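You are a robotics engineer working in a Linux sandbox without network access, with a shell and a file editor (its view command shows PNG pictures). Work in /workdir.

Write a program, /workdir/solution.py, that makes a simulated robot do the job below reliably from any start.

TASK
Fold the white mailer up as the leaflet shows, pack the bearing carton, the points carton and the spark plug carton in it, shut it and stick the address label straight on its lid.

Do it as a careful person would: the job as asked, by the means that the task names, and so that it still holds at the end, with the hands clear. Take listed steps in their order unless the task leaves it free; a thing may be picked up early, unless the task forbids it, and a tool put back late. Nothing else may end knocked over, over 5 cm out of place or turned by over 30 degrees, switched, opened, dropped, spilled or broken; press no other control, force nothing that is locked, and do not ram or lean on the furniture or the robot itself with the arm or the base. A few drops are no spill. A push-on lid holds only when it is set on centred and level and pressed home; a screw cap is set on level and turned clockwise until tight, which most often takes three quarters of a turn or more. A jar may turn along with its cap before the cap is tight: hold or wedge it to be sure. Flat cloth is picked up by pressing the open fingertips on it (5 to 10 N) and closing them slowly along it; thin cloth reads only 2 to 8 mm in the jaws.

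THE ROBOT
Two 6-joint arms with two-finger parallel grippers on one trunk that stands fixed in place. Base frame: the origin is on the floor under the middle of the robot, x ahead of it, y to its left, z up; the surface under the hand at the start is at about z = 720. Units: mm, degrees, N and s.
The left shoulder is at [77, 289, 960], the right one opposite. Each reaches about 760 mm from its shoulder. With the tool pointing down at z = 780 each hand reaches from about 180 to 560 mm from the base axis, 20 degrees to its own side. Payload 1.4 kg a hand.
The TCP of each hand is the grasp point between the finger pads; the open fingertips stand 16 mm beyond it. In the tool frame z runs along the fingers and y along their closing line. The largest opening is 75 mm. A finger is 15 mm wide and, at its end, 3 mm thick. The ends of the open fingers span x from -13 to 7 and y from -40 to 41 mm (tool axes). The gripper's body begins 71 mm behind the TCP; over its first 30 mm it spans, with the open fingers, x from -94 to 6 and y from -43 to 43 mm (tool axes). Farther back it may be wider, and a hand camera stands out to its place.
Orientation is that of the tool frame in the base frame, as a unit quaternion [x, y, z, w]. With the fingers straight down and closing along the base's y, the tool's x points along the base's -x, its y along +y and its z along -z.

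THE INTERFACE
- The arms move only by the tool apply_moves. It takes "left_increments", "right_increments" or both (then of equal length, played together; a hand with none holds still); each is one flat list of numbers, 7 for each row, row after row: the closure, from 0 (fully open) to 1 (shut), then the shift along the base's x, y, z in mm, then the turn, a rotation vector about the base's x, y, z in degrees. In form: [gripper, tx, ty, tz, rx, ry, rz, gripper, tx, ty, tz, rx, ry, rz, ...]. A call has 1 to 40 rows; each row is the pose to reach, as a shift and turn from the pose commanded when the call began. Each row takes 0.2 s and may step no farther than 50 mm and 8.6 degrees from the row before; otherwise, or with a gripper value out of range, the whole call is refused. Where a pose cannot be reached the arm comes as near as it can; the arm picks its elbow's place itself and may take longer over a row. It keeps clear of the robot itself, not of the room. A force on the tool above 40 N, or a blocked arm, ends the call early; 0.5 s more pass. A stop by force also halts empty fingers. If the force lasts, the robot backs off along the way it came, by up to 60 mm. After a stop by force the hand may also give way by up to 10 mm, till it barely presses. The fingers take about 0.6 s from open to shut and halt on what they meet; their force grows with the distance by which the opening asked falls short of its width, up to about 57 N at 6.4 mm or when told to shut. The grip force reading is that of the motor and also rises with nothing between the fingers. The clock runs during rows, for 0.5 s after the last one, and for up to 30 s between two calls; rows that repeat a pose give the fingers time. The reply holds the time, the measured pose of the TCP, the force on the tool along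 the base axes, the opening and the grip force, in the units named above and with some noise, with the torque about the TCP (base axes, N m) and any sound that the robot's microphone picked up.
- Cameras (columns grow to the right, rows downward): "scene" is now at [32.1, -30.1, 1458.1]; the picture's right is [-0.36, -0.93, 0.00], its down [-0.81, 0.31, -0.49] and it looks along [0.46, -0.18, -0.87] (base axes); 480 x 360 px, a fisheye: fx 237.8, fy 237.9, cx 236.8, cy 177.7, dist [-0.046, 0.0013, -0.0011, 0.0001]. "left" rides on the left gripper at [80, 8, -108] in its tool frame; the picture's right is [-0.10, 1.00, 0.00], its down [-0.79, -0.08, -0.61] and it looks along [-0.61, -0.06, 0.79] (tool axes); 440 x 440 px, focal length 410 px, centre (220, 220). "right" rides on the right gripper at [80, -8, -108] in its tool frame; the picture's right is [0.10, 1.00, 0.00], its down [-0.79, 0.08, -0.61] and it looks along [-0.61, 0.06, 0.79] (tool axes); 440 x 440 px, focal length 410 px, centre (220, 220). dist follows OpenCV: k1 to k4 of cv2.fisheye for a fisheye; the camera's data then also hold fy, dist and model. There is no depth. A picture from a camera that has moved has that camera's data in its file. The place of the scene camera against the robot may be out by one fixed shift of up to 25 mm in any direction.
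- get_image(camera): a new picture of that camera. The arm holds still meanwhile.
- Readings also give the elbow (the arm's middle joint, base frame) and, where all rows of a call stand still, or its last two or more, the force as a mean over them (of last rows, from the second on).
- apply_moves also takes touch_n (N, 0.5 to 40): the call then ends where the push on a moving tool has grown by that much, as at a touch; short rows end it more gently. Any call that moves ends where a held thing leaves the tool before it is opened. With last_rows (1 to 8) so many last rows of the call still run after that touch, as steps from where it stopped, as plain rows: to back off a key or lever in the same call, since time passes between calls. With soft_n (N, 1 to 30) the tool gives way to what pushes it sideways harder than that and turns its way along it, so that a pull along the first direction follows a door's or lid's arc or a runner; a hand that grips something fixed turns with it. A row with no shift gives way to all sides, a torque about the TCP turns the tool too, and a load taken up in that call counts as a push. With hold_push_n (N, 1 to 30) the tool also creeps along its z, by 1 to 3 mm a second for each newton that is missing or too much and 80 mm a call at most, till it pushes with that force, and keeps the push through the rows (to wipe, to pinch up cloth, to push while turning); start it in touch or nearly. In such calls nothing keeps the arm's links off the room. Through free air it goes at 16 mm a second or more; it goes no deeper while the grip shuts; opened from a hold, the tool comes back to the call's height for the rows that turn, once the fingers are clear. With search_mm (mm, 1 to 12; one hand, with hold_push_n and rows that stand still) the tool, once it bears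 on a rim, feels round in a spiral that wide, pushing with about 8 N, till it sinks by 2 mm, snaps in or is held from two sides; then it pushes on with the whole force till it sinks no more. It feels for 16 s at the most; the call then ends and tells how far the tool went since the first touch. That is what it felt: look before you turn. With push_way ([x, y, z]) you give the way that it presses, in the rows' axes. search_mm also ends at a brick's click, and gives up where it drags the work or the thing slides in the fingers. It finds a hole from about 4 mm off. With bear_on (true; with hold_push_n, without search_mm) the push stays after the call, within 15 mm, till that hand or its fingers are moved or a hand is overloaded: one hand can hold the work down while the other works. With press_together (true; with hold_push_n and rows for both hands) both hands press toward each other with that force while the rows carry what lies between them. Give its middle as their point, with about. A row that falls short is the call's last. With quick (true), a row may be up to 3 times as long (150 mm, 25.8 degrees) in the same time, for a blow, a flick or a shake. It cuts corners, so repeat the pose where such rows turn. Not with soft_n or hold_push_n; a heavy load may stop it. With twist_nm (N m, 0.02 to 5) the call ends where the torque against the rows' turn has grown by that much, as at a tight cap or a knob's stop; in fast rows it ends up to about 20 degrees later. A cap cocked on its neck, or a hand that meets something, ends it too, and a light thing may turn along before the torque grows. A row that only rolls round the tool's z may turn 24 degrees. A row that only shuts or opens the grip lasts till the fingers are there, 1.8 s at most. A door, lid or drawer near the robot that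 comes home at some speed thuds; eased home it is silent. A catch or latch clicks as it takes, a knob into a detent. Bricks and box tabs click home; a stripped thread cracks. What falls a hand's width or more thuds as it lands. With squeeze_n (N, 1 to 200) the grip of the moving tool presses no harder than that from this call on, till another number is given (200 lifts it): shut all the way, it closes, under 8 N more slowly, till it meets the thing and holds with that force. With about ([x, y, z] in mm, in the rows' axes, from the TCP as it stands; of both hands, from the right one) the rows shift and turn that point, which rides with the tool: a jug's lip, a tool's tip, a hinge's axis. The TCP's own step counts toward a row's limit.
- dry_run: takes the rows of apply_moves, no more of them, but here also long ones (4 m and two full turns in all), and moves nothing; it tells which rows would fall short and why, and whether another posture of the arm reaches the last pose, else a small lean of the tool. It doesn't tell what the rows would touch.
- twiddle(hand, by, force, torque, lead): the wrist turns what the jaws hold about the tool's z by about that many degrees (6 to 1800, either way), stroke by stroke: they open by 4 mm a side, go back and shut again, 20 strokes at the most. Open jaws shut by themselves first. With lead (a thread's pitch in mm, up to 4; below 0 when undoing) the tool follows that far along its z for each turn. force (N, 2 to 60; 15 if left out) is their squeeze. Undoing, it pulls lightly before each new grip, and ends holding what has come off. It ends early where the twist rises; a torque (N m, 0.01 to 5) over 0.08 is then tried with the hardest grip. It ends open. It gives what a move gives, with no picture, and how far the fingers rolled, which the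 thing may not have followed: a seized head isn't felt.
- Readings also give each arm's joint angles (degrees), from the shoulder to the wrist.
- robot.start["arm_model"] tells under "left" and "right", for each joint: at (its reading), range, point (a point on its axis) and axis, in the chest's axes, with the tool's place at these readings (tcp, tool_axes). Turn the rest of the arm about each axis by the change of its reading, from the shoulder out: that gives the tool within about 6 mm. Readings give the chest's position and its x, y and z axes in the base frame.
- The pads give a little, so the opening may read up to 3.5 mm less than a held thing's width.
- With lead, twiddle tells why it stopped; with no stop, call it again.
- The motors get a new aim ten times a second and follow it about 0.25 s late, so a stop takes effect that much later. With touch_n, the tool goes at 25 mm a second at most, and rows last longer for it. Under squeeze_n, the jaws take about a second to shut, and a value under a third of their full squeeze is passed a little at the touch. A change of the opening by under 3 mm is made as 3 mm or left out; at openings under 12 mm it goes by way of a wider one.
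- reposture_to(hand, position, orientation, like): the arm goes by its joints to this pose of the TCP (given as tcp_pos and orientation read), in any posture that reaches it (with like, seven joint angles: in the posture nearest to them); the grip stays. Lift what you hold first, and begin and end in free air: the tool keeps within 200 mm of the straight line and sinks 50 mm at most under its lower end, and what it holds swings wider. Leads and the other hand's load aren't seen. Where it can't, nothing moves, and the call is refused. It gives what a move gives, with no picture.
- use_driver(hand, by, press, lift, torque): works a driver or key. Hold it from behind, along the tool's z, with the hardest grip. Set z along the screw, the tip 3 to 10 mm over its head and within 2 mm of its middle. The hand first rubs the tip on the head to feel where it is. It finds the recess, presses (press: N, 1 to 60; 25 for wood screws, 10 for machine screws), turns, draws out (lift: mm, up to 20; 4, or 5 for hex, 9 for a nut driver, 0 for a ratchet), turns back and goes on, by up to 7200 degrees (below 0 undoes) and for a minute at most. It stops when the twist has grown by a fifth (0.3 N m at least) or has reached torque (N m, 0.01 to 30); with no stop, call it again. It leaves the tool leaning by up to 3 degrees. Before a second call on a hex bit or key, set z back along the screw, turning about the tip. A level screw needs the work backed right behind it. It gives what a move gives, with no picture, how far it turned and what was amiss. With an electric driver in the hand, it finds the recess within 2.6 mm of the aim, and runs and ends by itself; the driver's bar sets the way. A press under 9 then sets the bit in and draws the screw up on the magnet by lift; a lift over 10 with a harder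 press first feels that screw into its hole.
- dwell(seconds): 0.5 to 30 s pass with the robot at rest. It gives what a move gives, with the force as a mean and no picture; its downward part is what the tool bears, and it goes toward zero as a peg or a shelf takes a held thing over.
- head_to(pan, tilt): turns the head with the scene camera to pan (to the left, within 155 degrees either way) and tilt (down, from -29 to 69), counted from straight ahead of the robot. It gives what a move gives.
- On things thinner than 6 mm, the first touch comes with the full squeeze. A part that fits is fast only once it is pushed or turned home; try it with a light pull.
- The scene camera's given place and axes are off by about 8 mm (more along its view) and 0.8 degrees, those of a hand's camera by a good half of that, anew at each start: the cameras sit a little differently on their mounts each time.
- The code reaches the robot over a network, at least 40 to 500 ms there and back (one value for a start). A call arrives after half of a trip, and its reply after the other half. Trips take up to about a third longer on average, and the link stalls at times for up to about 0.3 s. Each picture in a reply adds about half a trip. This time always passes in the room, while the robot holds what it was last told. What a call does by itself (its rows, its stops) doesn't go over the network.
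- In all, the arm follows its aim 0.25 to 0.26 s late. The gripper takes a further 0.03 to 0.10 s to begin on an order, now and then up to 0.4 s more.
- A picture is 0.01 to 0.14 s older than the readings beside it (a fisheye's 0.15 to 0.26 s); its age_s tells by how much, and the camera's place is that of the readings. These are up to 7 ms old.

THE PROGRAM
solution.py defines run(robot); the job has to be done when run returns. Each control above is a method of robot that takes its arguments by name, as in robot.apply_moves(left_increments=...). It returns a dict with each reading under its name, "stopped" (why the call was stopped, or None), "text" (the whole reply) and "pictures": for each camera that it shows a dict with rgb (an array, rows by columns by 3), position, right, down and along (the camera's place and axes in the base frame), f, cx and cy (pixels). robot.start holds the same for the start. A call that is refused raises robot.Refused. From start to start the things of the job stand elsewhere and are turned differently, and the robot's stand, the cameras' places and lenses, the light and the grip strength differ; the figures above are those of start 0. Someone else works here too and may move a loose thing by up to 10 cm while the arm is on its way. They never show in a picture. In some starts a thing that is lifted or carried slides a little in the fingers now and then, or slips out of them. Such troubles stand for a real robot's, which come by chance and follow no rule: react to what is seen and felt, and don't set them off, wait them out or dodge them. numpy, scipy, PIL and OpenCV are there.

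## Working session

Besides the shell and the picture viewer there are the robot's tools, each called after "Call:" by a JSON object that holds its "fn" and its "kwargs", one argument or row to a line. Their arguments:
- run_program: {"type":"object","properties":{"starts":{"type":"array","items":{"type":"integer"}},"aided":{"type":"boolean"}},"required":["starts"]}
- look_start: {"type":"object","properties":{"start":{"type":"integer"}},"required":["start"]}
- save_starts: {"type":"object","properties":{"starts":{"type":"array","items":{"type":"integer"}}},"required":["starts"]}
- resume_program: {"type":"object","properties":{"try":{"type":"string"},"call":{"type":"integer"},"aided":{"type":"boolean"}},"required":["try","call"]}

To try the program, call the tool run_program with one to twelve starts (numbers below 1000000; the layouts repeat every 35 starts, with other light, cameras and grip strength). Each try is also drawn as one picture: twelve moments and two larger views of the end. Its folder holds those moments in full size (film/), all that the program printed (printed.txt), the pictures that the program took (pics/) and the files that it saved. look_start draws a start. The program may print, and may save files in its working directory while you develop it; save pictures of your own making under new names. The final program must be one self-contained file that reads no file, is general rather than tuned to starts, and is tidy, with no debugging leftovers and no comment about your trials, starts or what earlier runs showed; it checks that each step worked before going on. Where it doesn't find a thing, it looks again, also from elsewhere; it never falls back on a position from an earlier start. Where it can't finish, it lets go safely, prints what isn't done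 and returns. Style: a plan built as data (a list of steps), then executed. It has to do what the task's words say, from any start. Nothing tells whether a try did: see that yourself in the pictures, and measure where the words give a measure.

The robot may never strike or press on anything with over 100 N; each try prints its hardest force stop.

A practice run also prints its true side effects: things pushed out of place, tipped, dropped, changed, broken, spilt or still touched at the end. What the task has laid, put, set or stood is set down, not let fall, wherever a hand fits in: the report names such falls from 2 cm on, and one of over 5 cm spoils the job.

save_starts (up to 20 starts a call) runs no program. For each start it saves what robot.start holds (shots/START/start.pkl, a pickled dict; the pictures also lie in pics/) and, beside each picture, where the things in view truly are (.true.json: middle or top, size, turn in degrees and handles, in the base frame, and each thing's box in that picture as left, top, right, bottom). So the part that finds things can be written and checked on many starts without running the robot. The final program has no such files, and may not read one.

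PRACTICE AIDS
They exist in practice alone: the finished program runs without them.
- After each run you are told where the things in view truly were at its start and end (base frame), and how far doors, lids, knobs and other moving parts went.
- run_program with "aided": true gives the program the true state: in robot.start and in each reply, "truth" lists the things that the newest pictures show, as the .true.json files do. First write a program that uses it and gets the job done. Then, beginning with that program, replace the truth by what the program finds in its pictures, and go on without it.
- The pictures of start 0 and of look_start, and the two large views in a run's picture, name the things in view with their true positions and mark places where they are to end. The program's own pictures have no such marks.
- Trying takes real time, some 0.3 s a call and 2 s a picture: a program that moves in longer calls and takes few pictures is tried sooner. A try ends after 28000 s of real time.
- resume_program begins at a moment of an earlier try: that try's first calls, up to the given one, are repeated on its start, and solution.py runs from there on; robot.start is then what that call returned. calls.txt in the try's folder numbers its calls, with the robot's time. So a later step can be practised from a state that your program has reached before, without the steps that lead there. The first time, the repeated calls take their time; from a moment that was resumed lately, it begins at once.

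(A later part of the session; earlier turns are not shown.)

View /workdir/v/a.png

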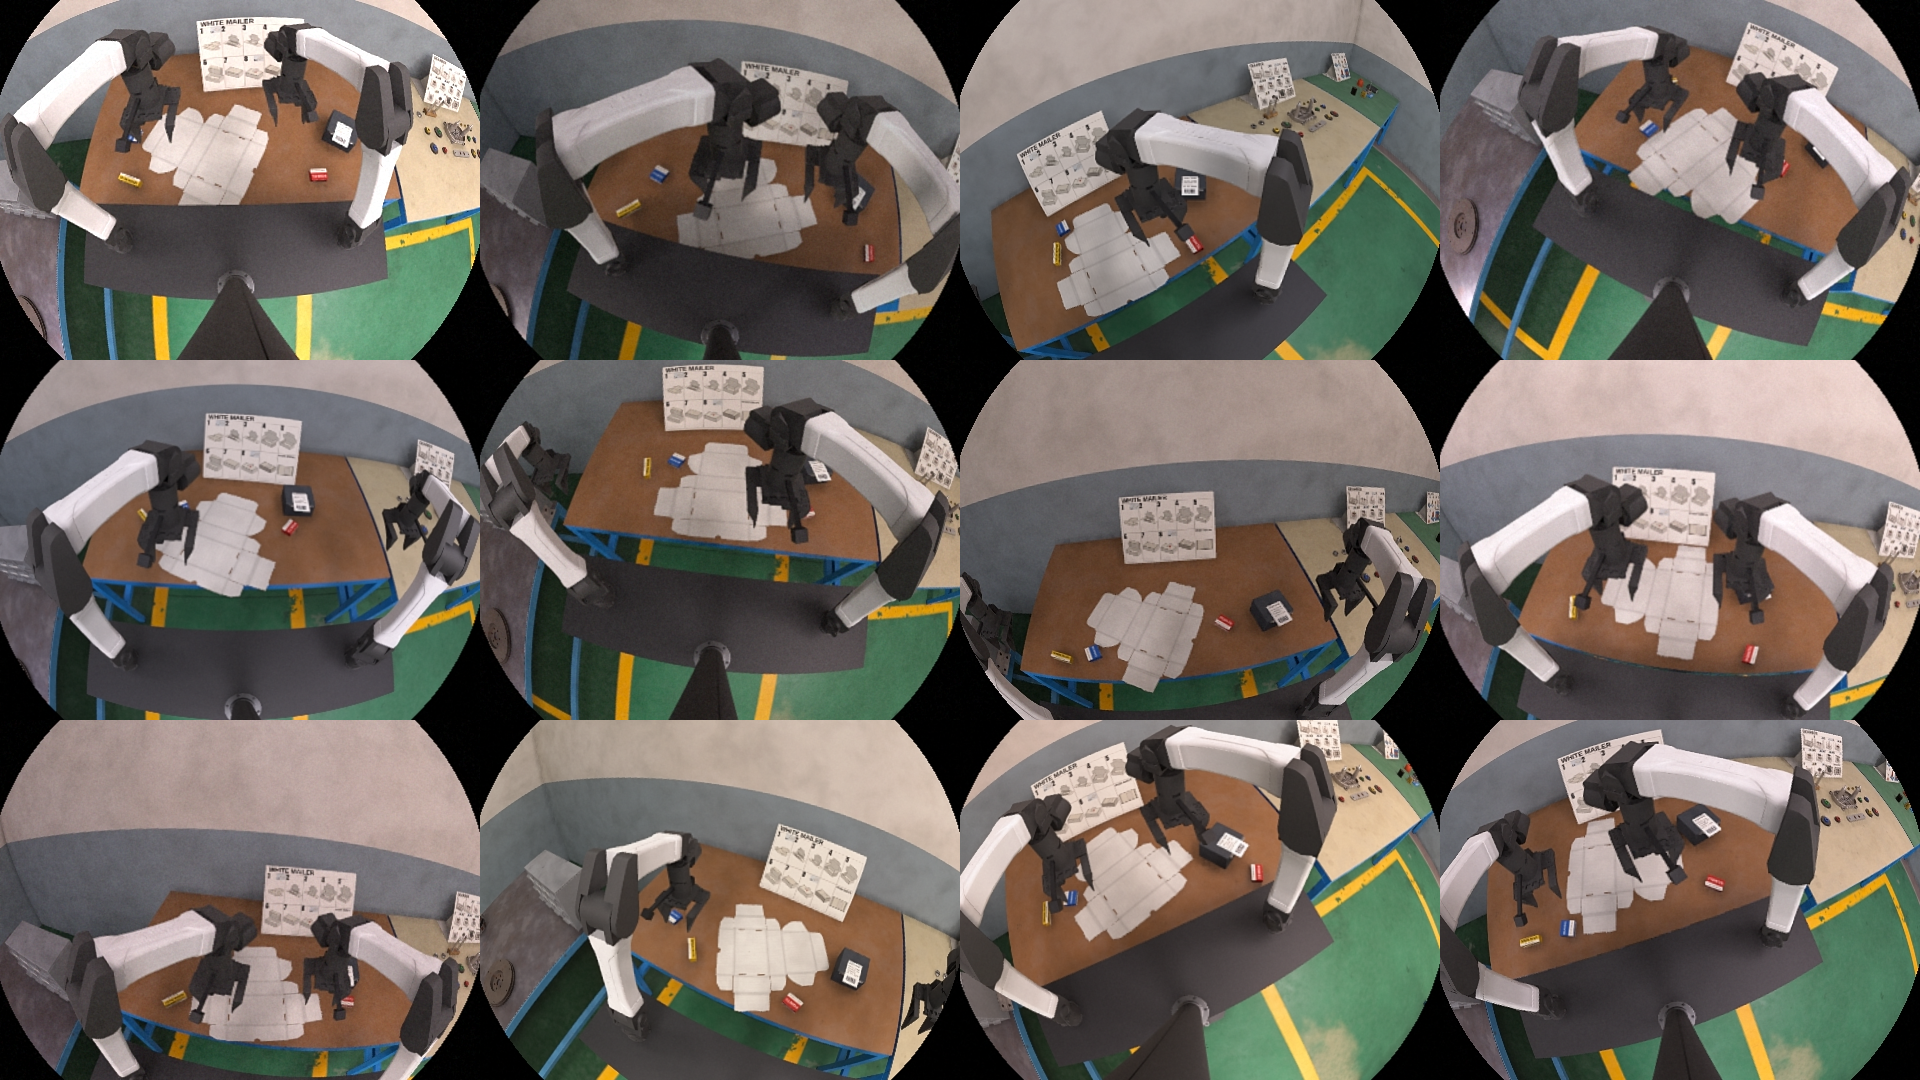

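View /workdir/v/b.png

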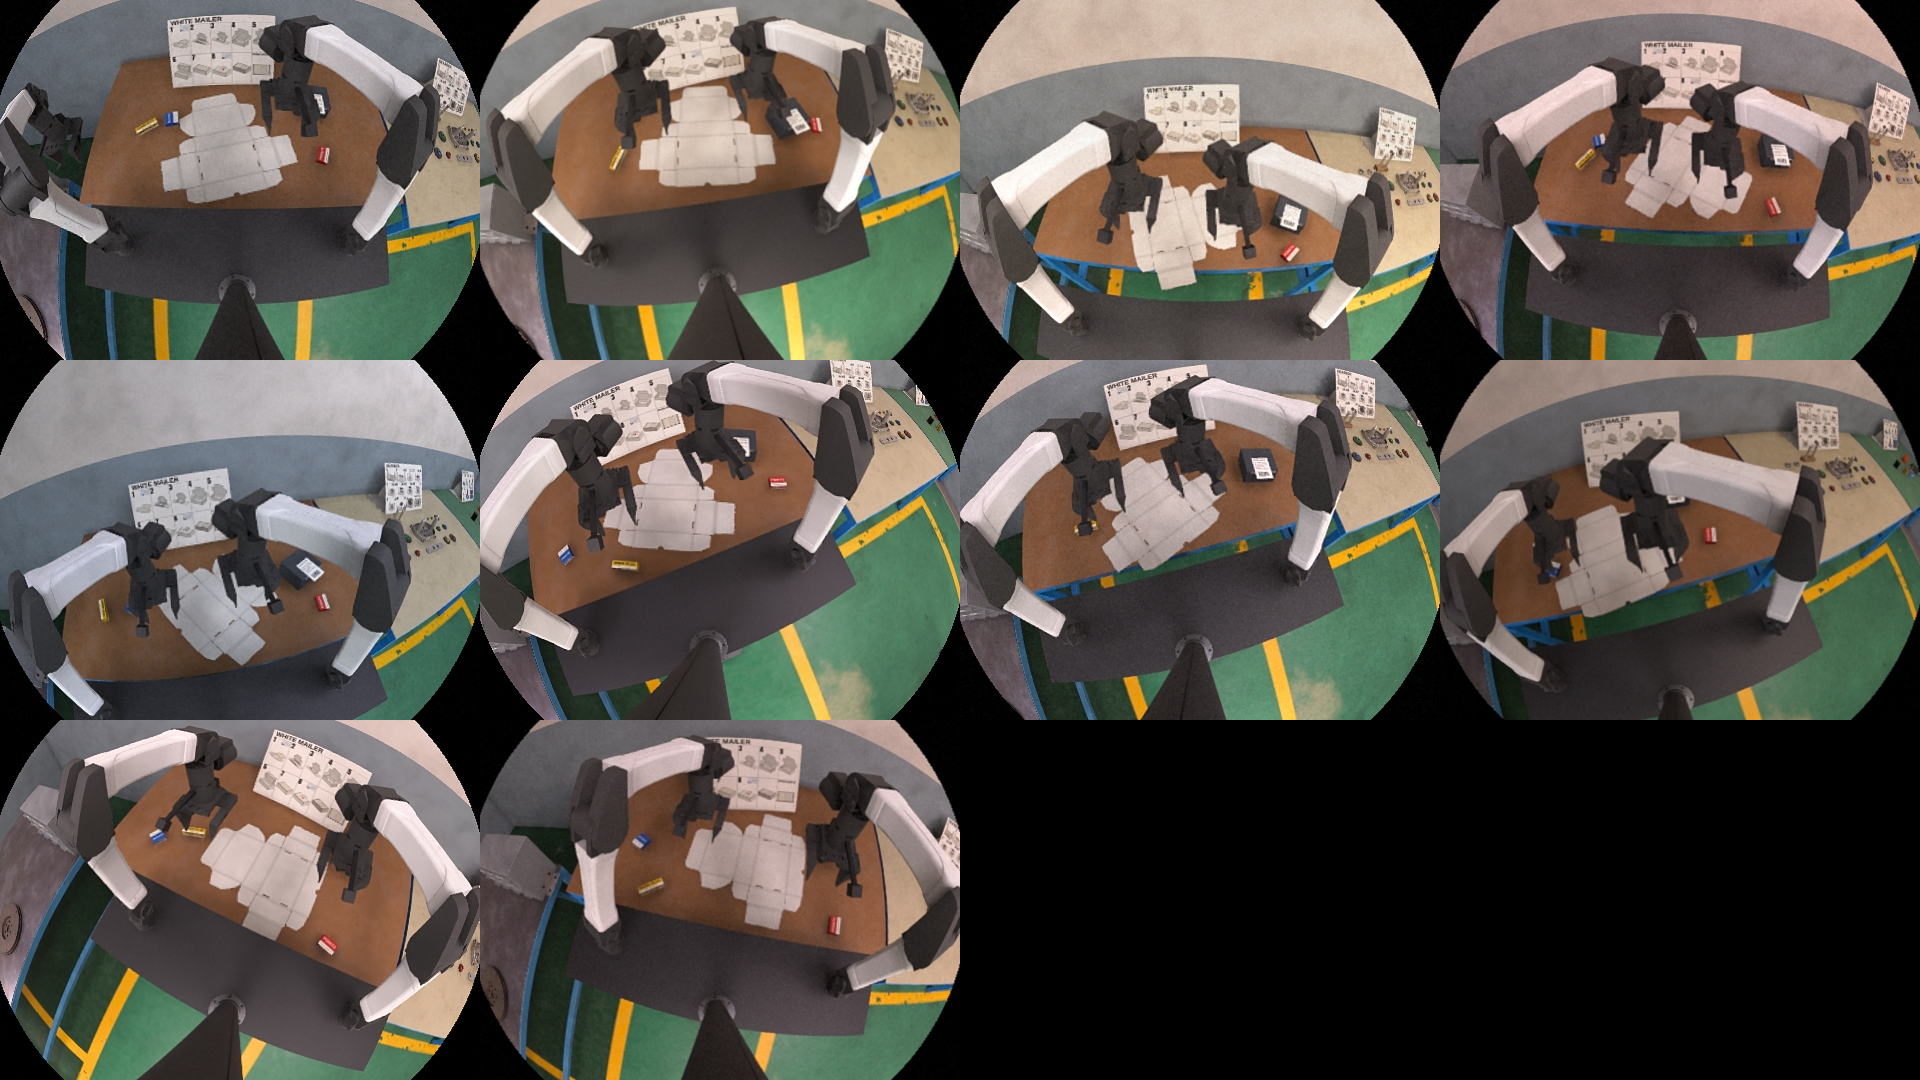

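```bash
cd /workdir; cat > /tmp/k.py <<'E'
import pickle, numpy as np
from scipy.spatial.transform import Rotation as Rot
np.set_printoptions(precision=2,suppress=True,linewidth=160)
def fk(m,q):
    R=np.eye(3);t=np.zeros(3); pts=[];axs=[]
    for i in range(7):
        a=np.array(m['axis'][i]);p=np.array(m['point'][i])
        pts.append(R@p+t);axs.append(R@a)
        if np.linalg.norm(a)<.5: continue
        Ri=Rot.from_rotvec(a/np.linalg.norm(a)*np.radians(q[i]-m['at'][i])).as_matrix()
        t=R@(p-Ri@p)+t;R=R@Ri
    return R@np.array(m['tcp'])+t,R@np.array(m['tool_axes']).T,np.array(pts),np.array(axs)
for s in [0,1,19]:
  d=pickle.load(open(f'shots/{s}/start.pkl','rb'))
  for h in ['left','right']:
    m=d['arm_model'][h]
    p,R,pts,axs=fk(m,[0,0,0,90,0,90,0])
    print(s,h,p,d[h+'_tcp_pos'],d[h+'_orientation'],d[h+'_joint angles'],d['chest position']);
    if s==0: print(R);print(np.hstack([pts,axs]))
    c=d['pictures'][h]; Rt=Rot.from_quat(d[h+'_orientation']).as_matrix()
    print(' cam',Rt.T@(c['position']-np.array(d[h+'_tcp_pos'])),Rt.T@c['right'],Rt.T@c['down'],Rt.T@c['along'],c['f'],c['cx'],c['cy'])
  print({k:v for k,v in d['pictures']['scene'].items() if k!='rgb'},d['head pan, tilt'])
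E
python3 /tmp/k.py; python3 - <<'E'
import json,numpy as np
# mailer geometry in its own frame, averaged over starts
from collections import defaultdict
G=defaultdict(list)
for i in range(35):
    T={}
    for c in ['scene','left','right']:
        for t in json.load(open(f'/workdir/shots/{i}/pics/000_{c}.true.json'))['things']: T[t['name']]=t
    if 'white mailer' not in T: continue
    m=T['white mailer'];c=np.array(m['centre'][:2]);a=np.radians(m['yaw'])
    P=[(t['centre'][:2]) for n,t in T.items()if n.startswith('white mailer ') and 'centre' in t]
    R=np.array([[np.cos(a),np.sin(a)],[-np.sin(a),np.cos(a)]])
    for n,t in T.items():
        if n.startswith('white mailer '):
            for k in ['centre','pivot','top']:
                if k in t: G[n,k].append(R@(np.array(t[k][:2])-c))
            if 'handles' in t: G[n,'handle'].append(R@(np.array(t['handles'][0][:2])-c))
            if 'axis' in t: G[n,'axis'].append(R@np.array(t['axis'][:2]))
            if 'shut_open' in t: G[n,'so'].append(t['shut_open'])
for k in sorted(G): print(k,len(G[k]),np.round(np.mean(G[k],0),1),np.round(np.std(G[k],0),1))
E
```

```text
0 left [565.29 300.01 279.99] [319.2, 106.2, 971.9] [0.003, 1.0, 0.004, 0.004] [32.9, 19.3, 0.0, 83.7, 76.9, 90.6, 32.6] [-0.1, -0.2, 960.1]
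[[-0.  0.  1.]
 [ 0.  1. -0.]
 [-1.  0. -0.]]
[[ 60.   300.   -40.9    0.     0.    -1.  ]
 [ 80.03 299.96   0.    -0.     1.     0.  ]
 [ 80.03 299.96   0.     0.     0.     0.  ]
 [ 79.96 299.96 264.    -0.     1.     0.  ]
 [325.03 299.98 323.98  -0.     1.     0.  ]
 [399.03 300.   363.43   0.     0.     1.  ]
 [434.33 299.98 323.94  -1.     0.     0.  ]]
 cam [  79.69    8.58 -108.07] [-0.1  1.   0. ] [-0.79 -0.08 -0.61] [-0.61 -0.06  0.79] 409.9 220.0 220.0
0 right [ 565.35 -300.05  280.03] [290.9, -161.7, 992.1] [-0.005, 1.0, 0.003, -0.003] [26.5, 7.9, 0.0, 93.4, 78.7, 89.5, 26.0] [-0.1, -0.2, 960.1]
[[-0.  0.  1.]
 [-0.  1. -0.]
 [-1. -0. -0.]]
[[  60.   -300.    -40.9     0.      0.      1.  ]
 [  80.04 -299.95    0.      0.      1.      0.  ]
 [  80.04 -299.95    0.      0.      0.      0.  ]
 [  79.98 -299.98  263.98    0.      1.      0.  ]
 [ 325.05 -299.96  324.05    0.      1.      0.  ]
 [ 399.12 -300.    363.55   -0.      0.     -1.  ]
 [ 434.35 -300.01  324.04    1.     -0.     -0.  ]]
 cam [  80.23   -7.35 -108.57] [ 0.1  1.  -0. ] [-0.79  0.08 -0.61] [-0.61  0.06  0.79] 409.9 220.0 220.0
{'position': array([  32.1,  -30.1, 1458.1]), 'right': array([-0.36, -0.93,  0.  ]), 'down': array([-0.81,  0.31, -0.49]), 'along': array([ 0.46, -0.18, -0.87]), 'f': 237.8, 'cx': 236.8, 'cy': 177.7, 'fy': 237.9, 'dist': array([-0.05,  0.  , -0.  ,  0.  ]), 'model': 'fisheye', 'age_s': 0.224} [-21.1, 60.5]
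1 left [565.22 299.95 280.  ] [363.2, 149.1, 934.3] [0.006, 1.0, -0.006, -0.003] [23.3, 24.1, 0.0, 85.7, 70.2, 89.3, 22.6] [-0.1, -0.1, 960.2]
 cam [  79.56    7.85 -107.93] [-0.1  1.  -0. ] [-0.79 -0.08 -0.61] [-0.61 -0.06  0.79] 409.9 220.0 220.0
1 right [ 565.31 -299.92  279.9 ] [295.1, -153.4, 986.2] [-0.003, 1.0, 0.004, -0.003] [27.5, 9.5, 0.0, 92.9, 77.6, 89.4, 27.1] [-0.1, -0.1, 960.2]
 cam [  79.6    -7.35 -108.69] [ 0.1  1.  -0. ] [-0.79  0.08 -0.61] [-0.61  0.06  0.79] 409.9 220.0 220.0
{'position': array([  42.5,  -11.2, 1463.3]), 'right': array([-0.13, -0.99,  0.  ]), 'down': array([-0.83,  0.11, -0.54]), 'along': array([ 0.54, -0.07, -0.84]), 'f': 237.8, 'cx': 236.8, 'cy': 177.7, 'fy': 237.9, 'dist': array([-0.05,  0.  , -0.  ,  0.  ]), 'model': 'fisheye', 'age_s': 0.214} [-7.2, 57.1]
19 left [565.32 299.97 280.16] [296.7, 554.2, 935.8] [-0.005, 1.0, 0.007, 0.001] [-41.9, 23.6, 0.0, 86.0, 69.7, 90.5, -41.3] [0.0, 0.0, 960.0]
 cam [  79.82    7.21 -107.88] [-0.1  1.  -0. ] [-0.79 -0.08 -0.61] [-0.61 -0.06  0.79] 409.9 220.0 220.0
19 right [ 565.29 -299.96  280.03] [278.2, -436.1, 991.3] [0.004, 1.0, -0.001, -0.007] [-27.2, 5.7, 0.0, 96.2, 78.8, 90.5, -26.7] [0.0, 0.0, 960.0]
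 cam [  79.77   -7.95 -108.68] [0.1 1.  0. ] [-0.79  0.08 -0.61] [-0.61  0.06  0.79] 409.9 220.0 220.0
{'position': array([  64.6,  -18.1, 1493.2]), 'right': array([-0.16, -0.99,  0.  ]), 'down': array([-0.64,  0.1 , -0.76]), 'along': array([ 0.75, -0.12, -0.64]), 'f': 237.8, 'cx': 236.8, 'cy': 177.7, 'fy': 237.9, 'dist': array([-0.05,  0.  , -0.  ,  0.  ]), 'model': 'fisheye', 'age_s': 0.233} [-9.3, 40.1]
('white mailer back wall', 'axis') 23 [ 1. -0.] [0. 0.]
('white mailer back wall', 'centre') 23 [ 0.  92.1] [0.6 0.4]
('white mailer back wall', 'pivot') 23 [ 0.1 61.5] [0.4 0.5]
('white mailer back wall', 'so') 23 [90.  0.] [0. 0.]
('white mailer front wall', 'axis') 31 [-1.  0.] [0. 0.]
('white mailer front wall', 'centre') 31 [  0.2 -91.8] [0.6 0.3]
('white mailer front wall', 'pivot') 31 [  0.1 -61.6] [0.5 0.4]
('white mailer front wall', 'so') 31 [90.  0.] [0. 0.]
('white mailer inside', 'top') 35 [0. 4.] [0.4 0.4]
('white mailer left back ear', 'axis') 14 [-0.  1.] [0. 0.]
('white mailer left back ear', 'centre') 14 [-127.5   90.5] [0.4 0.6]
('white mailer left back ear', 'handle') 14 [-149.5   86.4] [0.5 0.7]
('white mailer left back ear', 'pivot') 14 [-99.8  92.4] [0.5 0.7]
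('white mailer left back ear', 'so') 14 [90.  0.] [0. 0.]
('white mailer left front ear', 'axis') 26 [0. 1.] [0. 0.]
('white mailer left front ear', 'centre') 26 [-127.1  -90.9] [0.4 0.8]
('white mailer left front ear', 'handle') 26 [-149.3  -87.2] [0.6 0.9]
('white mailer left front ear', 'pivot') 26 [-99.7 -92.9] [0.7 0.6]
('white mailer left front ear', 'so') 26 [90.  0.] [0. 0.]
('white mailer left inner wall', 'axis') 19 [0. 1.] [0. 0.]
('white mailer left inner wall', 'centre') 19 [-2.01e+02 -1.00e-01] [0.4 1.1]
('white mailer left inner wall', 'handle') 19 [-2.233e+02 -2.000e-01] [0.4 1.1]
('white mailer left inner wall', 'pivot') 19 [-171.    -0.2] [0.4 1. ]
('white mailer left inner wall', 'so') 19 [90.  0.] [0. 0.]
('white mailer left lid wing', 'axis') 12 [0. 1.] [0. 0.]
('white mailer left lid wing', 'centre') 12 [-114.8  183.6] [0.6 0.8]
('white mailer left lid wing', 'handle') 12 [-136.1  196.5] [0.8 1. ]
('white mailer left lid wing', 'pivot') 12 [-92.2 180.7] [0.8 0.7]
('white mailer left lid wing', 'so') 12 [90.  0.] [0. 0.]
('white mailer left outer wall', 'axis') 23 [0. 1.] [0. 0.]
('white mailer left outer wall', 'centre') 23 [-134.    -0.2] [0.5 0.9]
('white mailer left outer wall', 'pivot') 23 [-103.3   -0.3] [0.4 0.7]
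('white mailer left outer wall', 'so') 23 [90.  0.] [0. 0.]
('white mailer left wall top', 'axis') 21 [0. 1.] [0. 0.]
('white mailer left wall top', 'centre') 21 [-167.8   -0. ] [0.4 0.9]
('white mailer left wall top', 'pivot') 21 [-164.3   -0.3] [0.5 0.9]
('white mailer left wall top', 'so') 21 [90.  0.] [0. 0.]
('white mailer lid', 'axis') 14 [ 1. -0.] [0. 0.]
('white mailer lid', 'centre') 14 [-1.000e-01  1.824e+02] [0.6 0.4]
('white mailer lid', 'pivot') 14 [  0.  122.4] [0.5 0.5]
('white mailer lid', 'so') 14 [90.  0.] [0. 0.]
('white mailer right back ear', 'axis') 19 [-0. -1.] [0. 0.]
('white mailer right back ear', 'centre') 19 [127.4  90.8] [0.6 0.5]
('white mailer right back ear', 'handle') 19 [149.5  86.6] [0.7 0.7]
('white mailer right back ear', 'pivot') 19 [100.   92.6] [0.6 0.6]
('white mailer right back ear', 'so') 19 [90.  0.] [0. 0.]
('white mailer right front ear', 'axis') 28 [-0. -1.] [0. 0.]
('white mailer right front ear', 'centre') 28 [127.3 -90.8] [0.6 0.8]
('white mailer right front ear', 'handle') 28 [149.4 -86.8] [0.7 0.8]
('white mailer right front ear', 'pivot') 28 [100.  -92.9] [0.6 0.6]
('white mailer right front ear', 'so') 28 [90.  0.] [0. 0.]
('white mailer right inner wall', 'axis') 26 [-0. -1.] [0. 0.]
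('white mailer right inner wall', 'centre') 26 [201.1  -0.3] [0.4 1.1]
('white mailer right inner wall', 'handle') 26 [ 2.234e+02 -2.000e-01] [0.3 1. ]
('white mailer right inner wall', 'pivot') 26 [171.1  -0.2] [0.4 0.8]
('white mailer right inner wall', 'so') 26 [90.  0.] [0. 0.]
('white mailer right lid wing', 'axis') 12 [-0. -1.] [0. 0.]
('white mailer right lid wing', 'centre') 12 [114.4 183.6] [0.8 0.4]
('white mailer right lid wing', 'handle') 12 [135.6 196.7] [0.9 0.5]
('white mailer right lid wing', 'pivot') 12 [ 91.7 180.8] [0.8 0.5]
('white mailer right lid wing', 'so') 12 [90.  0.] [0. 0.]
('white mailer right outer wall', 'axis') 29 [-0. -1.] [0. 0.]
('white mailer right outer wall', 'centre') 29 [ 1.341e+02 -1.000e-01] [0.4 0.7]
('white mailer right outer wall', 'pivot') 29 [103.3  -0. ] [0.4 0.7]
('white mailer right outer wall', 'so') 29 [90.  0.] [0. 0.]
('white mailer right wall top', 'axis') 27 [-0. -1.] [0. 0.]
('white mailer right wall top', 'centre') 27 [167.9  -0.2] [0.4 0.8]
('white mailer right wall top', 'pivot') 27 [ 1.643e+02 -1.000e-01] [0.5 0.9]
('white mailer right wall top', 'so') 27 [90.  0.] [0. 0.]
('white mailer tuck flap', 'axis') 13 [ 1. -0.] [0. 0.]
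('white mailer tuck flap', 'centre') 13 [-1.000e-01  2.694e+02] [1.1 0.4]
('white mailer tuck flap', 'handle') 13 [-1.000e-01  2.884e+02] [1.2 0.4]
('white mailer tuck flap', 'pivot') 13 [-2.000e-01  2.424e+02] [0.9 0.3]
('white mailer tuck flap', 'so') 13 [90.  0.] [0. 0.]
```

```bash
mkdir -p /workdir/dev; cd /workdir; cat > dev/x0.py <<'E'
import numpy as np, cv2, pickle
from scipy.spatial.transform import Rotation as Rot
np.set_printoptions(precision=1,suppress=True,linewidth=160)
def run(robot):
    st=robot.start
    print([m for m in dir(robot) if not m.startswith('_')])
    cmd={h:(np.array(st[h+'_tcp_pos']),Rot.from_quat(st[h+'_orientation']).as_matrix()) for h in ('left','right')}
    def go(h,p,R,g=0):
        p0,R0=cmd[h]; d=np.array(p)-p0; rv=np.degrees(Rot.from_matrix(R@R0.T).as_rotvec())
        n=int(max(np.linalg.norm(d)/30,np.linalg.norm(rv)/7))+1
        rows=[]
        for i in range(1,n+1): rows+=[g,*(d*i/n),*(rv*i/n)]
        r=robot.apply_moves(**{h+'_increments':[float(x) for x in rows]})
        cmd[h]=(np.array(p,float),R)
        print(r['text']); print(list(r['pictures']), list(r.keys()))
        return r
    D=np.diag([-1.,1,-1])
    def ori(pitch,yaw=0): return Rot.from_euler('yz',[-pitch,yaw],degrees=True).as_matrix()@D
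    go('left',[450,250,1000],ori(20))
    r=go('left',[560,120,950],ori(30))
    r=robot.get_image(camera='left'); print(r['text'],r.keys())
    go('left',[640,200,930],ori(30))
    robot.get_image(camera='left')
    go('left',[640,100,930],ori(30))
    robot.get_image(camera='left')
    go('left',[640,0,930],ori(30))
    robot.get_image(camera='left')
    go('left',[450,250,1000],ori(20))
    go('right',[330,-380,900],ori(0))
    robot.get_image(camera='right')
    go('right',[310,-385,830],ori(30,10))
    robot.get_image(camera='right')
    r=robot.dry_run(right_increments=[0,500,0,0,0,0,0]);print(r)
    r=robot.head_to(pan=0,tilt=55);print(r['text'],list(r['pictures']))
E
cp dev/x0.py solution.py
```

```text
(no output)
```

Call:
{"fn": "run_program", "kwargs": {
  "starts": [19],
  "aided": true
}}

```text
start 19: the program ran to its end; ended at 20 s after 16 calls; force stops 0; side effects: none; picture: runs/004_start19/film.png
truly, at the start (base frame, mm): white mailer middle [478.0, 53.0, 721.0], turned -26.0 degrees; bearing carton middle [397.0, 309.0, 729.0], turned -157.0 degrees; white mailer inside top [480.0, 57.0, 723.0], turned -26.0 degrees; points carton middle [476.0, -175.0, 730.0], turned -136.0 degrees; spark plug carton middle [372.0, 438.0, 732.0], turned -102.0 degrees; address label middle [437.0, -361.0, 795.0], turned -78.0 degrees; label feeder middle [474.0, -353.0, 757.0], turned -78.0 degrees; white mailer left lid wing middle [454.0, 268.0, 721.0], turned to 0.0 degrees (shut 90.0, open 0.0); white mailer left back ear middle [403.0, 190.0, 721.0], turned to 0.0 degrees (shut 90.0, open 0.0); white mailer tuck flap middle [595.0, 296.0, 721.0], turned to -0.0 degrees (shut 90.0, open 0.0)
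truly, at the end (base frame, mm): white mailer middle [478.0, 53.0, 721.0], turned -26.0 degrees; bearing carton middle [397.0, 309.0, 729.0], turned -157.0 degrees; white mailer inside top [480.0, 57.0, 723.0], turned -26.0 degrees; points carton middle [476.0, -175.0, 730.0], turned -136.0 degrees; spark plug carton middle [372.0, 438.0, 732.0], turned -102.0 degrees; address label middle [437.0, -361.0, 795.0], turned -78.0 degrees; label feeder middle [474.0, -353.0, 757.0], turned -78.0 degrees; white mailer left lid wing middle [454.0, 268.0, 721.0], turned to 0.0 degrees (shut 90.0, open 0.0); white mailer tuck flap middle [595.0, 296.0, 721.0], turned to -0.0 degrees (shut 90.0, open 0.0); white mailer left back ear middle [403.0, 190.0, 721.0], turned to 0.0 degrees (shut 90.0, open 0.0); white mailer lid middle [557.0, 218.0, 721.0], turned to -0.0 degrees (shut 90.0, open 0.0); white mailer front wall middle [439.0, -30.0, 721.0], turned to 0.0 degrees (shut 90.0, open 0.0); white mailer right front ear middle [554.0, -84.0, 721.0], turned to -0.0 degrees (shut 90.0, open 0.0); white mailer back wall middle [518.0, 136.0, 721.0], turned to -0.0 degrees (shut 90.0, open 0.0); white mailer left front ear middle [324.0, 26.0, 721.0], turned to -0.0 degrees (shut 90.0, open 0.0); white mailer left inner wall middle [297.0, 140.0, 721.0], turned to 0.0 degrees (shut 90.0, open 0.0)
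truly, parts that move: white mailer left lid wing turns from 90 (shut) to 0 (open) degrees: 0 at the start, 0 to 0 on the way, 0 at the end; white mailer left back ear turns from 90 (shut) to 0 (open) degrees: 0 at the start, 0 to 0 on the way, 0 at the end; white mailer tuck flap turns from 90 (shut) to 0 (open) degrees: -0 at the start, -0 to -0 on the way, -0 at the end; white mailer lid turns from 90 (shut) to 0 (open) degrees: -0 at the start, -0 to -0 on the way, -0 at the end; white mailer back wall turns from 90 (shut) to 0 (open) degrees: -0 at the start, -0 to -0 on the way, -0 at the end; white mailer left outer wall turns from 90 (shut) to 0 (open) degrees: -0 at the start, -0 to -0 on the way, -0 at the end; white mailer left wall top turns from 90 (shut) to 0 (open) degrees: 0 at the start, 0 to 0 on the way, 0 at the end; white mailer left inner wall turns from 90 (shut) to 0 (open) degrees: 0 at the start, 0 to 0 on the way, 0 at the end
.43, 0.9, 0.0], 'pivot': [474.0, 256.0, 721.0], 'now': 0.0, 'shut_open': [90.0, 0.0]}, {'name': 'white mailer tuck flap', 'centre': [595.0, 296.0, 721.0], 'handles': [[603.0, 313.0, 721.0]], 'moves': 'turns', 'axis': [0.9, -0.43, 0.0], 'pivot': [583.0, 271.0, 721.0], 'now': -0.0, 'shut_open': [90.0, 0.0]}, {'name': 'white mailer left back ear', 'centre': [403.0, 190.0, 721.0], 'handles': [[381.0, 196.0, 721.0]], 'moves': 'turns', 'axis': [0.43, 0.9, 0.0], 'pivot': [428.0, 180.0, 721.0], 'now': 0.0, 'shut_open': [90.0, 0.0]}, {'name': 'white mailer lid', 'centre': [557.0, 218.0, 721.0], 'moves': 'turns', 'axis': [0.9, -0.43, 0.0], 'pivot': [531.0, 163.0, 721.0], 'now': -0.0, 'shut_open': [90.0, 0.0]}, {'name': 'white mailer front wall', 'centre': [439.0, -30.0, 721.0], 'moves': 'turns', 'axis': [-0.9, 0.43, 0.0], 'pivot':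 [452.0, -2.0, 721.0], 'now': 0.0, 'shut_open': [90.0, 0.0]}, {'name': 'white mailer right front ear', 'centre': [554.0, -84.0, 721.0], 'handles': [[576.0, -90.0, 721.0]], 'moves': 'turns', 'axis': [-0.43, -0.9, 0.0], 'pivot': [528.0, -74.0, 721.0], 'now': -0.0, 'shut_open': [90.0, 0.0]}, {'name': 'white mailer back wall', 'centre': [518.0, 136.0, 721.0], 'moves': 'turns', 'axis': [0.9, -0.43, 0.0], 'pivot': [505.0, 108.0, 721.0], 'now': -0.0, 'shut_open': [90.0, 0.0]}, {'name': 'white mailer left front ear', 'centre': [324.0, 26.0, 721.0], 'handles': [[306.0, 39.0, 721.0]], 'moves': 'turns', 'axis': [0.43, 0.9, 0.0], 'pivot': [348.0, 13.0, 721.0], 'now': -0.0, 'shut_open': [90.0, 0.0]}, {'name': 'white mailer left inner wall', 'centre': [297.0, 140.0, 721.0], 'handles': [[277.0, 150.0, 721.0]], 'moves': 'turns', 'axis': [0.43, 0.9, 0.0], 'pivot': [324.0, 127.0, 721.0], 'now': 0.0, 'shut_open': [90.0, 0.0]}], 'pictures': {}}
t: 19.7
left_tcp_pos: [435.4, 422.3, 997.9]
left_orientation: [-0.005, 0.984, 0.002, 0.177]
left_force: [1.2, 0.2, 0.3]
left_wrist_torque: [0.03, 0.0, 0.02]
left_opening: 75.0
left_finger_force: 0.1
left_joint angles: [-18.7, 18.5, 0.0, 78.8, 63.2, 83.9, -17.1]
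left_elbow: [158.0, 333.0, 1209.8]
right_tcp_pos: [307.7, -384.2, 827.6]
right_orientation: [-0.078, 0.965, 0.025, 0.247]
right_force: [1.7, -0.4, 0.1]
right_wrist_torque: [0.03, 0.06, -0.04]
right_opening: 75.0
right_finger_force: 0.1
right_joint angles: [-24.1, -3.8, 0.0, 147.3, 12.1, 74.1, -29.8]
right_elbow: [63.0, -300.9, 1223.2]
chest position: [0.0, 0.0, 960.0]
chest axes: [[1.0, 0.0, 0.0], [0.0, 1.0, 0.0], [0.0, 0.0, 1.0]]
head pan, tilt: [-0.1, 55.0] []
```

```bash
cd /workdir; ls -R runs/004_start19; head -c 1800 runs/004_start19/printed.txt; grep -n "tcp_pos\|^\[\|^dict" runs/004_start19/printed.txt | cut -c1-200; grep -o "^{'.\{400\}" runs/004_start19/printed.txt; cat runs/004_start19/calls.txt | cut -c1-200; python3 -c "
import cv2,glob,numpy as np
f=sorted(glob.glob('runs/004_start19/pics/*.png'));print(f)
f=[x for x in f if '000' not in x]
ims=[cv2.resize(cv2.imread(x),(660,660),interpolation=cv2.INTER_CUBIC) for x in f]
cv2.imwrite('v/a.png',np.vstack([np.hstack(ims[:3]),np.hstack(ims[3:6])]))"
```

```text
runs/004_start19:
calls.txt
film
film.png
pics
printed.txt
solution.py

runs/004_start19/film:
00_0s.png
01_0s.png
02_5s.png
03_5s.png
04_5s.png
05_10s.png
06_10s.png
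07_16s.png
08_16s.png
09_16s.png
10_20s.png
11_20s.png

runs/004_start19/pics:
000_left.json
000_left.png
000_right.json
000_right.png
000_scene.json
000_scene.png
004_left.json
004_left.png
006_left.json
006_left.png
008_left.json
008_left.png
010_left.json
010_left.png
014_right.json
014_right.png
017_right.json
017_right.png
['Refused', 'start']
t: 3.2
left_tcp_pos: [444.1, 248.5, 1000.2]
left_orientation: [0.007, 0.986, -0.003, 0.168]
left_force: [-1.9, 0.5, -0.5]
left_wrist_torque: [-0.01, 0.02, -0.01]
left_opening: 75.0
left_finger_force: 0.1
left_joint angles: [7.8, 17.5, 0.0, 79.5, 63.8, 92.1, 6.6]
left_elbow: [158.1, 287.1, 1212.2]
right_tcp_pos: [277.9, -436.3, 991.3]
right_orientation: [0.005, 1.0, -0.002, -0.007]
right_force: [0.6, 0.5, 0.7]
right_wrist_torque: [0.02, 0.0, 0.01]
right_opening: 75.0
right_finger_force: 0.0
right_joint angles: [-27.3, 5.7, 0.0, 96.2, 78.8, 90.5, -26.7]
right_elbow: [101.0, -321.0, 1223.0]
left joints allow a turn about the tool's z of: [130.0, -110.0]
chest position: [0.0, 0.0, 960.0]
chest axes: [[1.0, 0.0, 0.0], [0.0, 1.0, 0.0], [0.0, 0.0, 1.0]]
head pan, tilt: [-9.3, 40.1]
[] ['stopped', 'text', 't', 'left_tcp_pos', 'left_orientation', 'left_force', 'left_wrist_torque', 'left_opening', 'left_finger_force', 'left_joint angles', 'left_elbow', 'right_tcp_pos', 'right_orientation', 'right_force', 'right_wrist_torque', 'right_opening', 'right_finger_force', 'right_joint angles', 'right_elbow', "left joints allow a turn about the tool's z of", 'chest position', 'chest axes', 'head pan, tilt', 'truth', 'pictures']
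t: 5.2
left_tcp_pos: [555.3, 120.9, 951.5]
left_orientation: [0.008, 0.967, -0.006, 0.253]
left_force: [-2.4, 2.3, -1.1]
left_wrist_torque: [0.0, -0.01, -0.02]
left_opening: 75.0
left_finger_force: 0.1
left_joint angles: [21.4, 43.2, 0.0, 53.5, 55.4, 99.5, 18.1]
left_elbow: [247.1, 226.9, 1152.1]
right_tcp_pos: [278.0, -436.3, 991.3]
right_orientation: [0.005, 1.0, -0.002, -0.007]
right_force: [-0.5, -0.4, -0.1]
right_wrist_torque: [0.02, -0.01, 0.01]
right_opening: 75.0
right_finger_force: 0.1
right_joint angles: [-27.3, 5.7, 0.0, 96.2, 78.8, 1:['Refused', 'start']
3:left_tcp_pos: [444.1, 248.5, 1000.2]
11:right_tcp_pos: [277.9, -436.3, 991.3]
23:[] ['stopped', 'text', 't', 'left_tcp_pos', 'left_orientation', 'left_force', 'left_wrist_torque', 'left_opening', 'left_finger_force', 'left_joint angles', 'left_elbow', 'right_tcp_pos', 'right_or
25:left_tcp_pos: [555.3, 120.9, 951.5]
33:right_tcp_pos: [278.0, -436.3, 991.3]
45:[] ['stopped', 'text', 't', 'left_tcp_pos', 'left_orientation', 'left_force', 'left_wrist_torque', 'left_opening', 'left_finger_force', 'left_joint angles', 'left_elbow', 'right_tcp_pos', 'right_or
48:left_tcp_pos: [627.4, 187.3, 941.8]
57:right_tcp_pos: [278.0, -436.3, 991.3]
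69:[] ['stopped', 'text', 't', 'left_tcp_pos', 'left_orientation', 'left_force', 'left_wrist_torque', 'left_opening', 'left_finger_force', 'left_joint angles', 'left_elbow', 'left hand out of reach, a
71:left_tcp_pos: [625.7, 185.3, 943.0]
80:right_tcp_pos: [278.0, -436.3, 991.3]
92:[] ['stopped', 'text', 't', 'left_tcp_pos', 'left_orientation', 'left_force', 'left_wrist_torque', 'left_opening', 'left_finger_force', 'left_joint angles', 'left_elbow', 'left hand out of reach, a
94:left_tcp_pos: [622.1, 168.4, 942.3]
103:right_tcp_pos: [278.0, -436.3, 991.3]
115:[] ['stopped', 'text', 't', 'left_tcp_pos', 'left_orientation', 'left_force', 'left_wrist_torque', 'left_opening', 'left_finger_force', 'left_joint angles', 'left_elbow', 'left hand out of reach, 
117:left_tcp_pos: [438.0, 423.4, 998.4]
125:right_tcp_pos: [278.0, -436.3, 991.3]
137:[] ['stopped', 'text', 't', 'left_tcp_pos', 'left_orientation', 'left_force', 'left_wrist_torque', 'left_opening', 'left_finger_force', 'left_joint angles', 'left_elbow', 'right_tcp_pos', 'right_o
139:left_tcp_pos: [435.6, 422.5, 997.9]
147:right_tcp_pos: [330.3, -381.7, 906.5]
159:[] ['stopped', 'text', 't', 'left_tcp_pos', 'left_orientation', 'left_force', 'left_wrist_torque', 'left_opening', 'left_finger_force', 'left_joint angles', 'left_elbow', 'right_tcp_pos', 'right_o
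161:left_tcp_pos: [435.5, 422.4, 997.9]
169:right_tcp_pos: [297.2, -381.9, 824.2]
181:[] ['stopped', 'text', 't', 'left_tcp_pos', 'left_orientation', 'left_force', 'left_wrist_torque', 'left_opening', 'left_finger_force', 'left_joint angles', 'left_elbow', 'right_tcp_pos', 'right_o
184:left_tcp_pos: [435.4, 422.3, 997.9]
192:right_tcp_pos: [307.7, -384.2, 827.6]
{'stopped': None, 'text': 'right hand would fall short: row 1 (row 1: the arm is stretched; short by 152.0 mm and 0.0 degrees; no clear posture reaches the last pose from here)', 'right hand would fall short': 'row 1 (row 1: the arm is stretched; short by 152.0 mm and 0.0 degrees; no clear posture reaches the last pose from here)', 'truth': [{'name': 'white mailer', 'centre': [478.0, 53.0, 721.0], '
1 3.2 s apply_moves
2 5.2 s apply_moves
3 5.5 s get_image
4 7.2 s apply_moves
5 7.5 s get_image
6 8.6 s apply_moves
7 8.9 s get_image
8 10.1 s apply_moves
9 10.3 s get_image
10 13.5 s apply_moves
11 15.3 s apply_moves
12 15.6 s get_image
13 17.6 s apply_moves
14 17.8 s get_image
15 18.2 s dry_run
16 19.7 s head_to
['runs/004_start19/pics/000_left.png', 'runs/004_start19/pics/000_right.png', 'runs/004_start19/pics/000_scene.png', 'runs/004_start19/pics/004_left.png', 'runs/004_start19/pics/006_left.png', 'runs/004_start19/pics/008_left.png', 'runs/004_start19/pics/010_left.png', 'runs/004_start19/pics/014_right.png', 'runs/004_start19/pics/017_right.png']
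```

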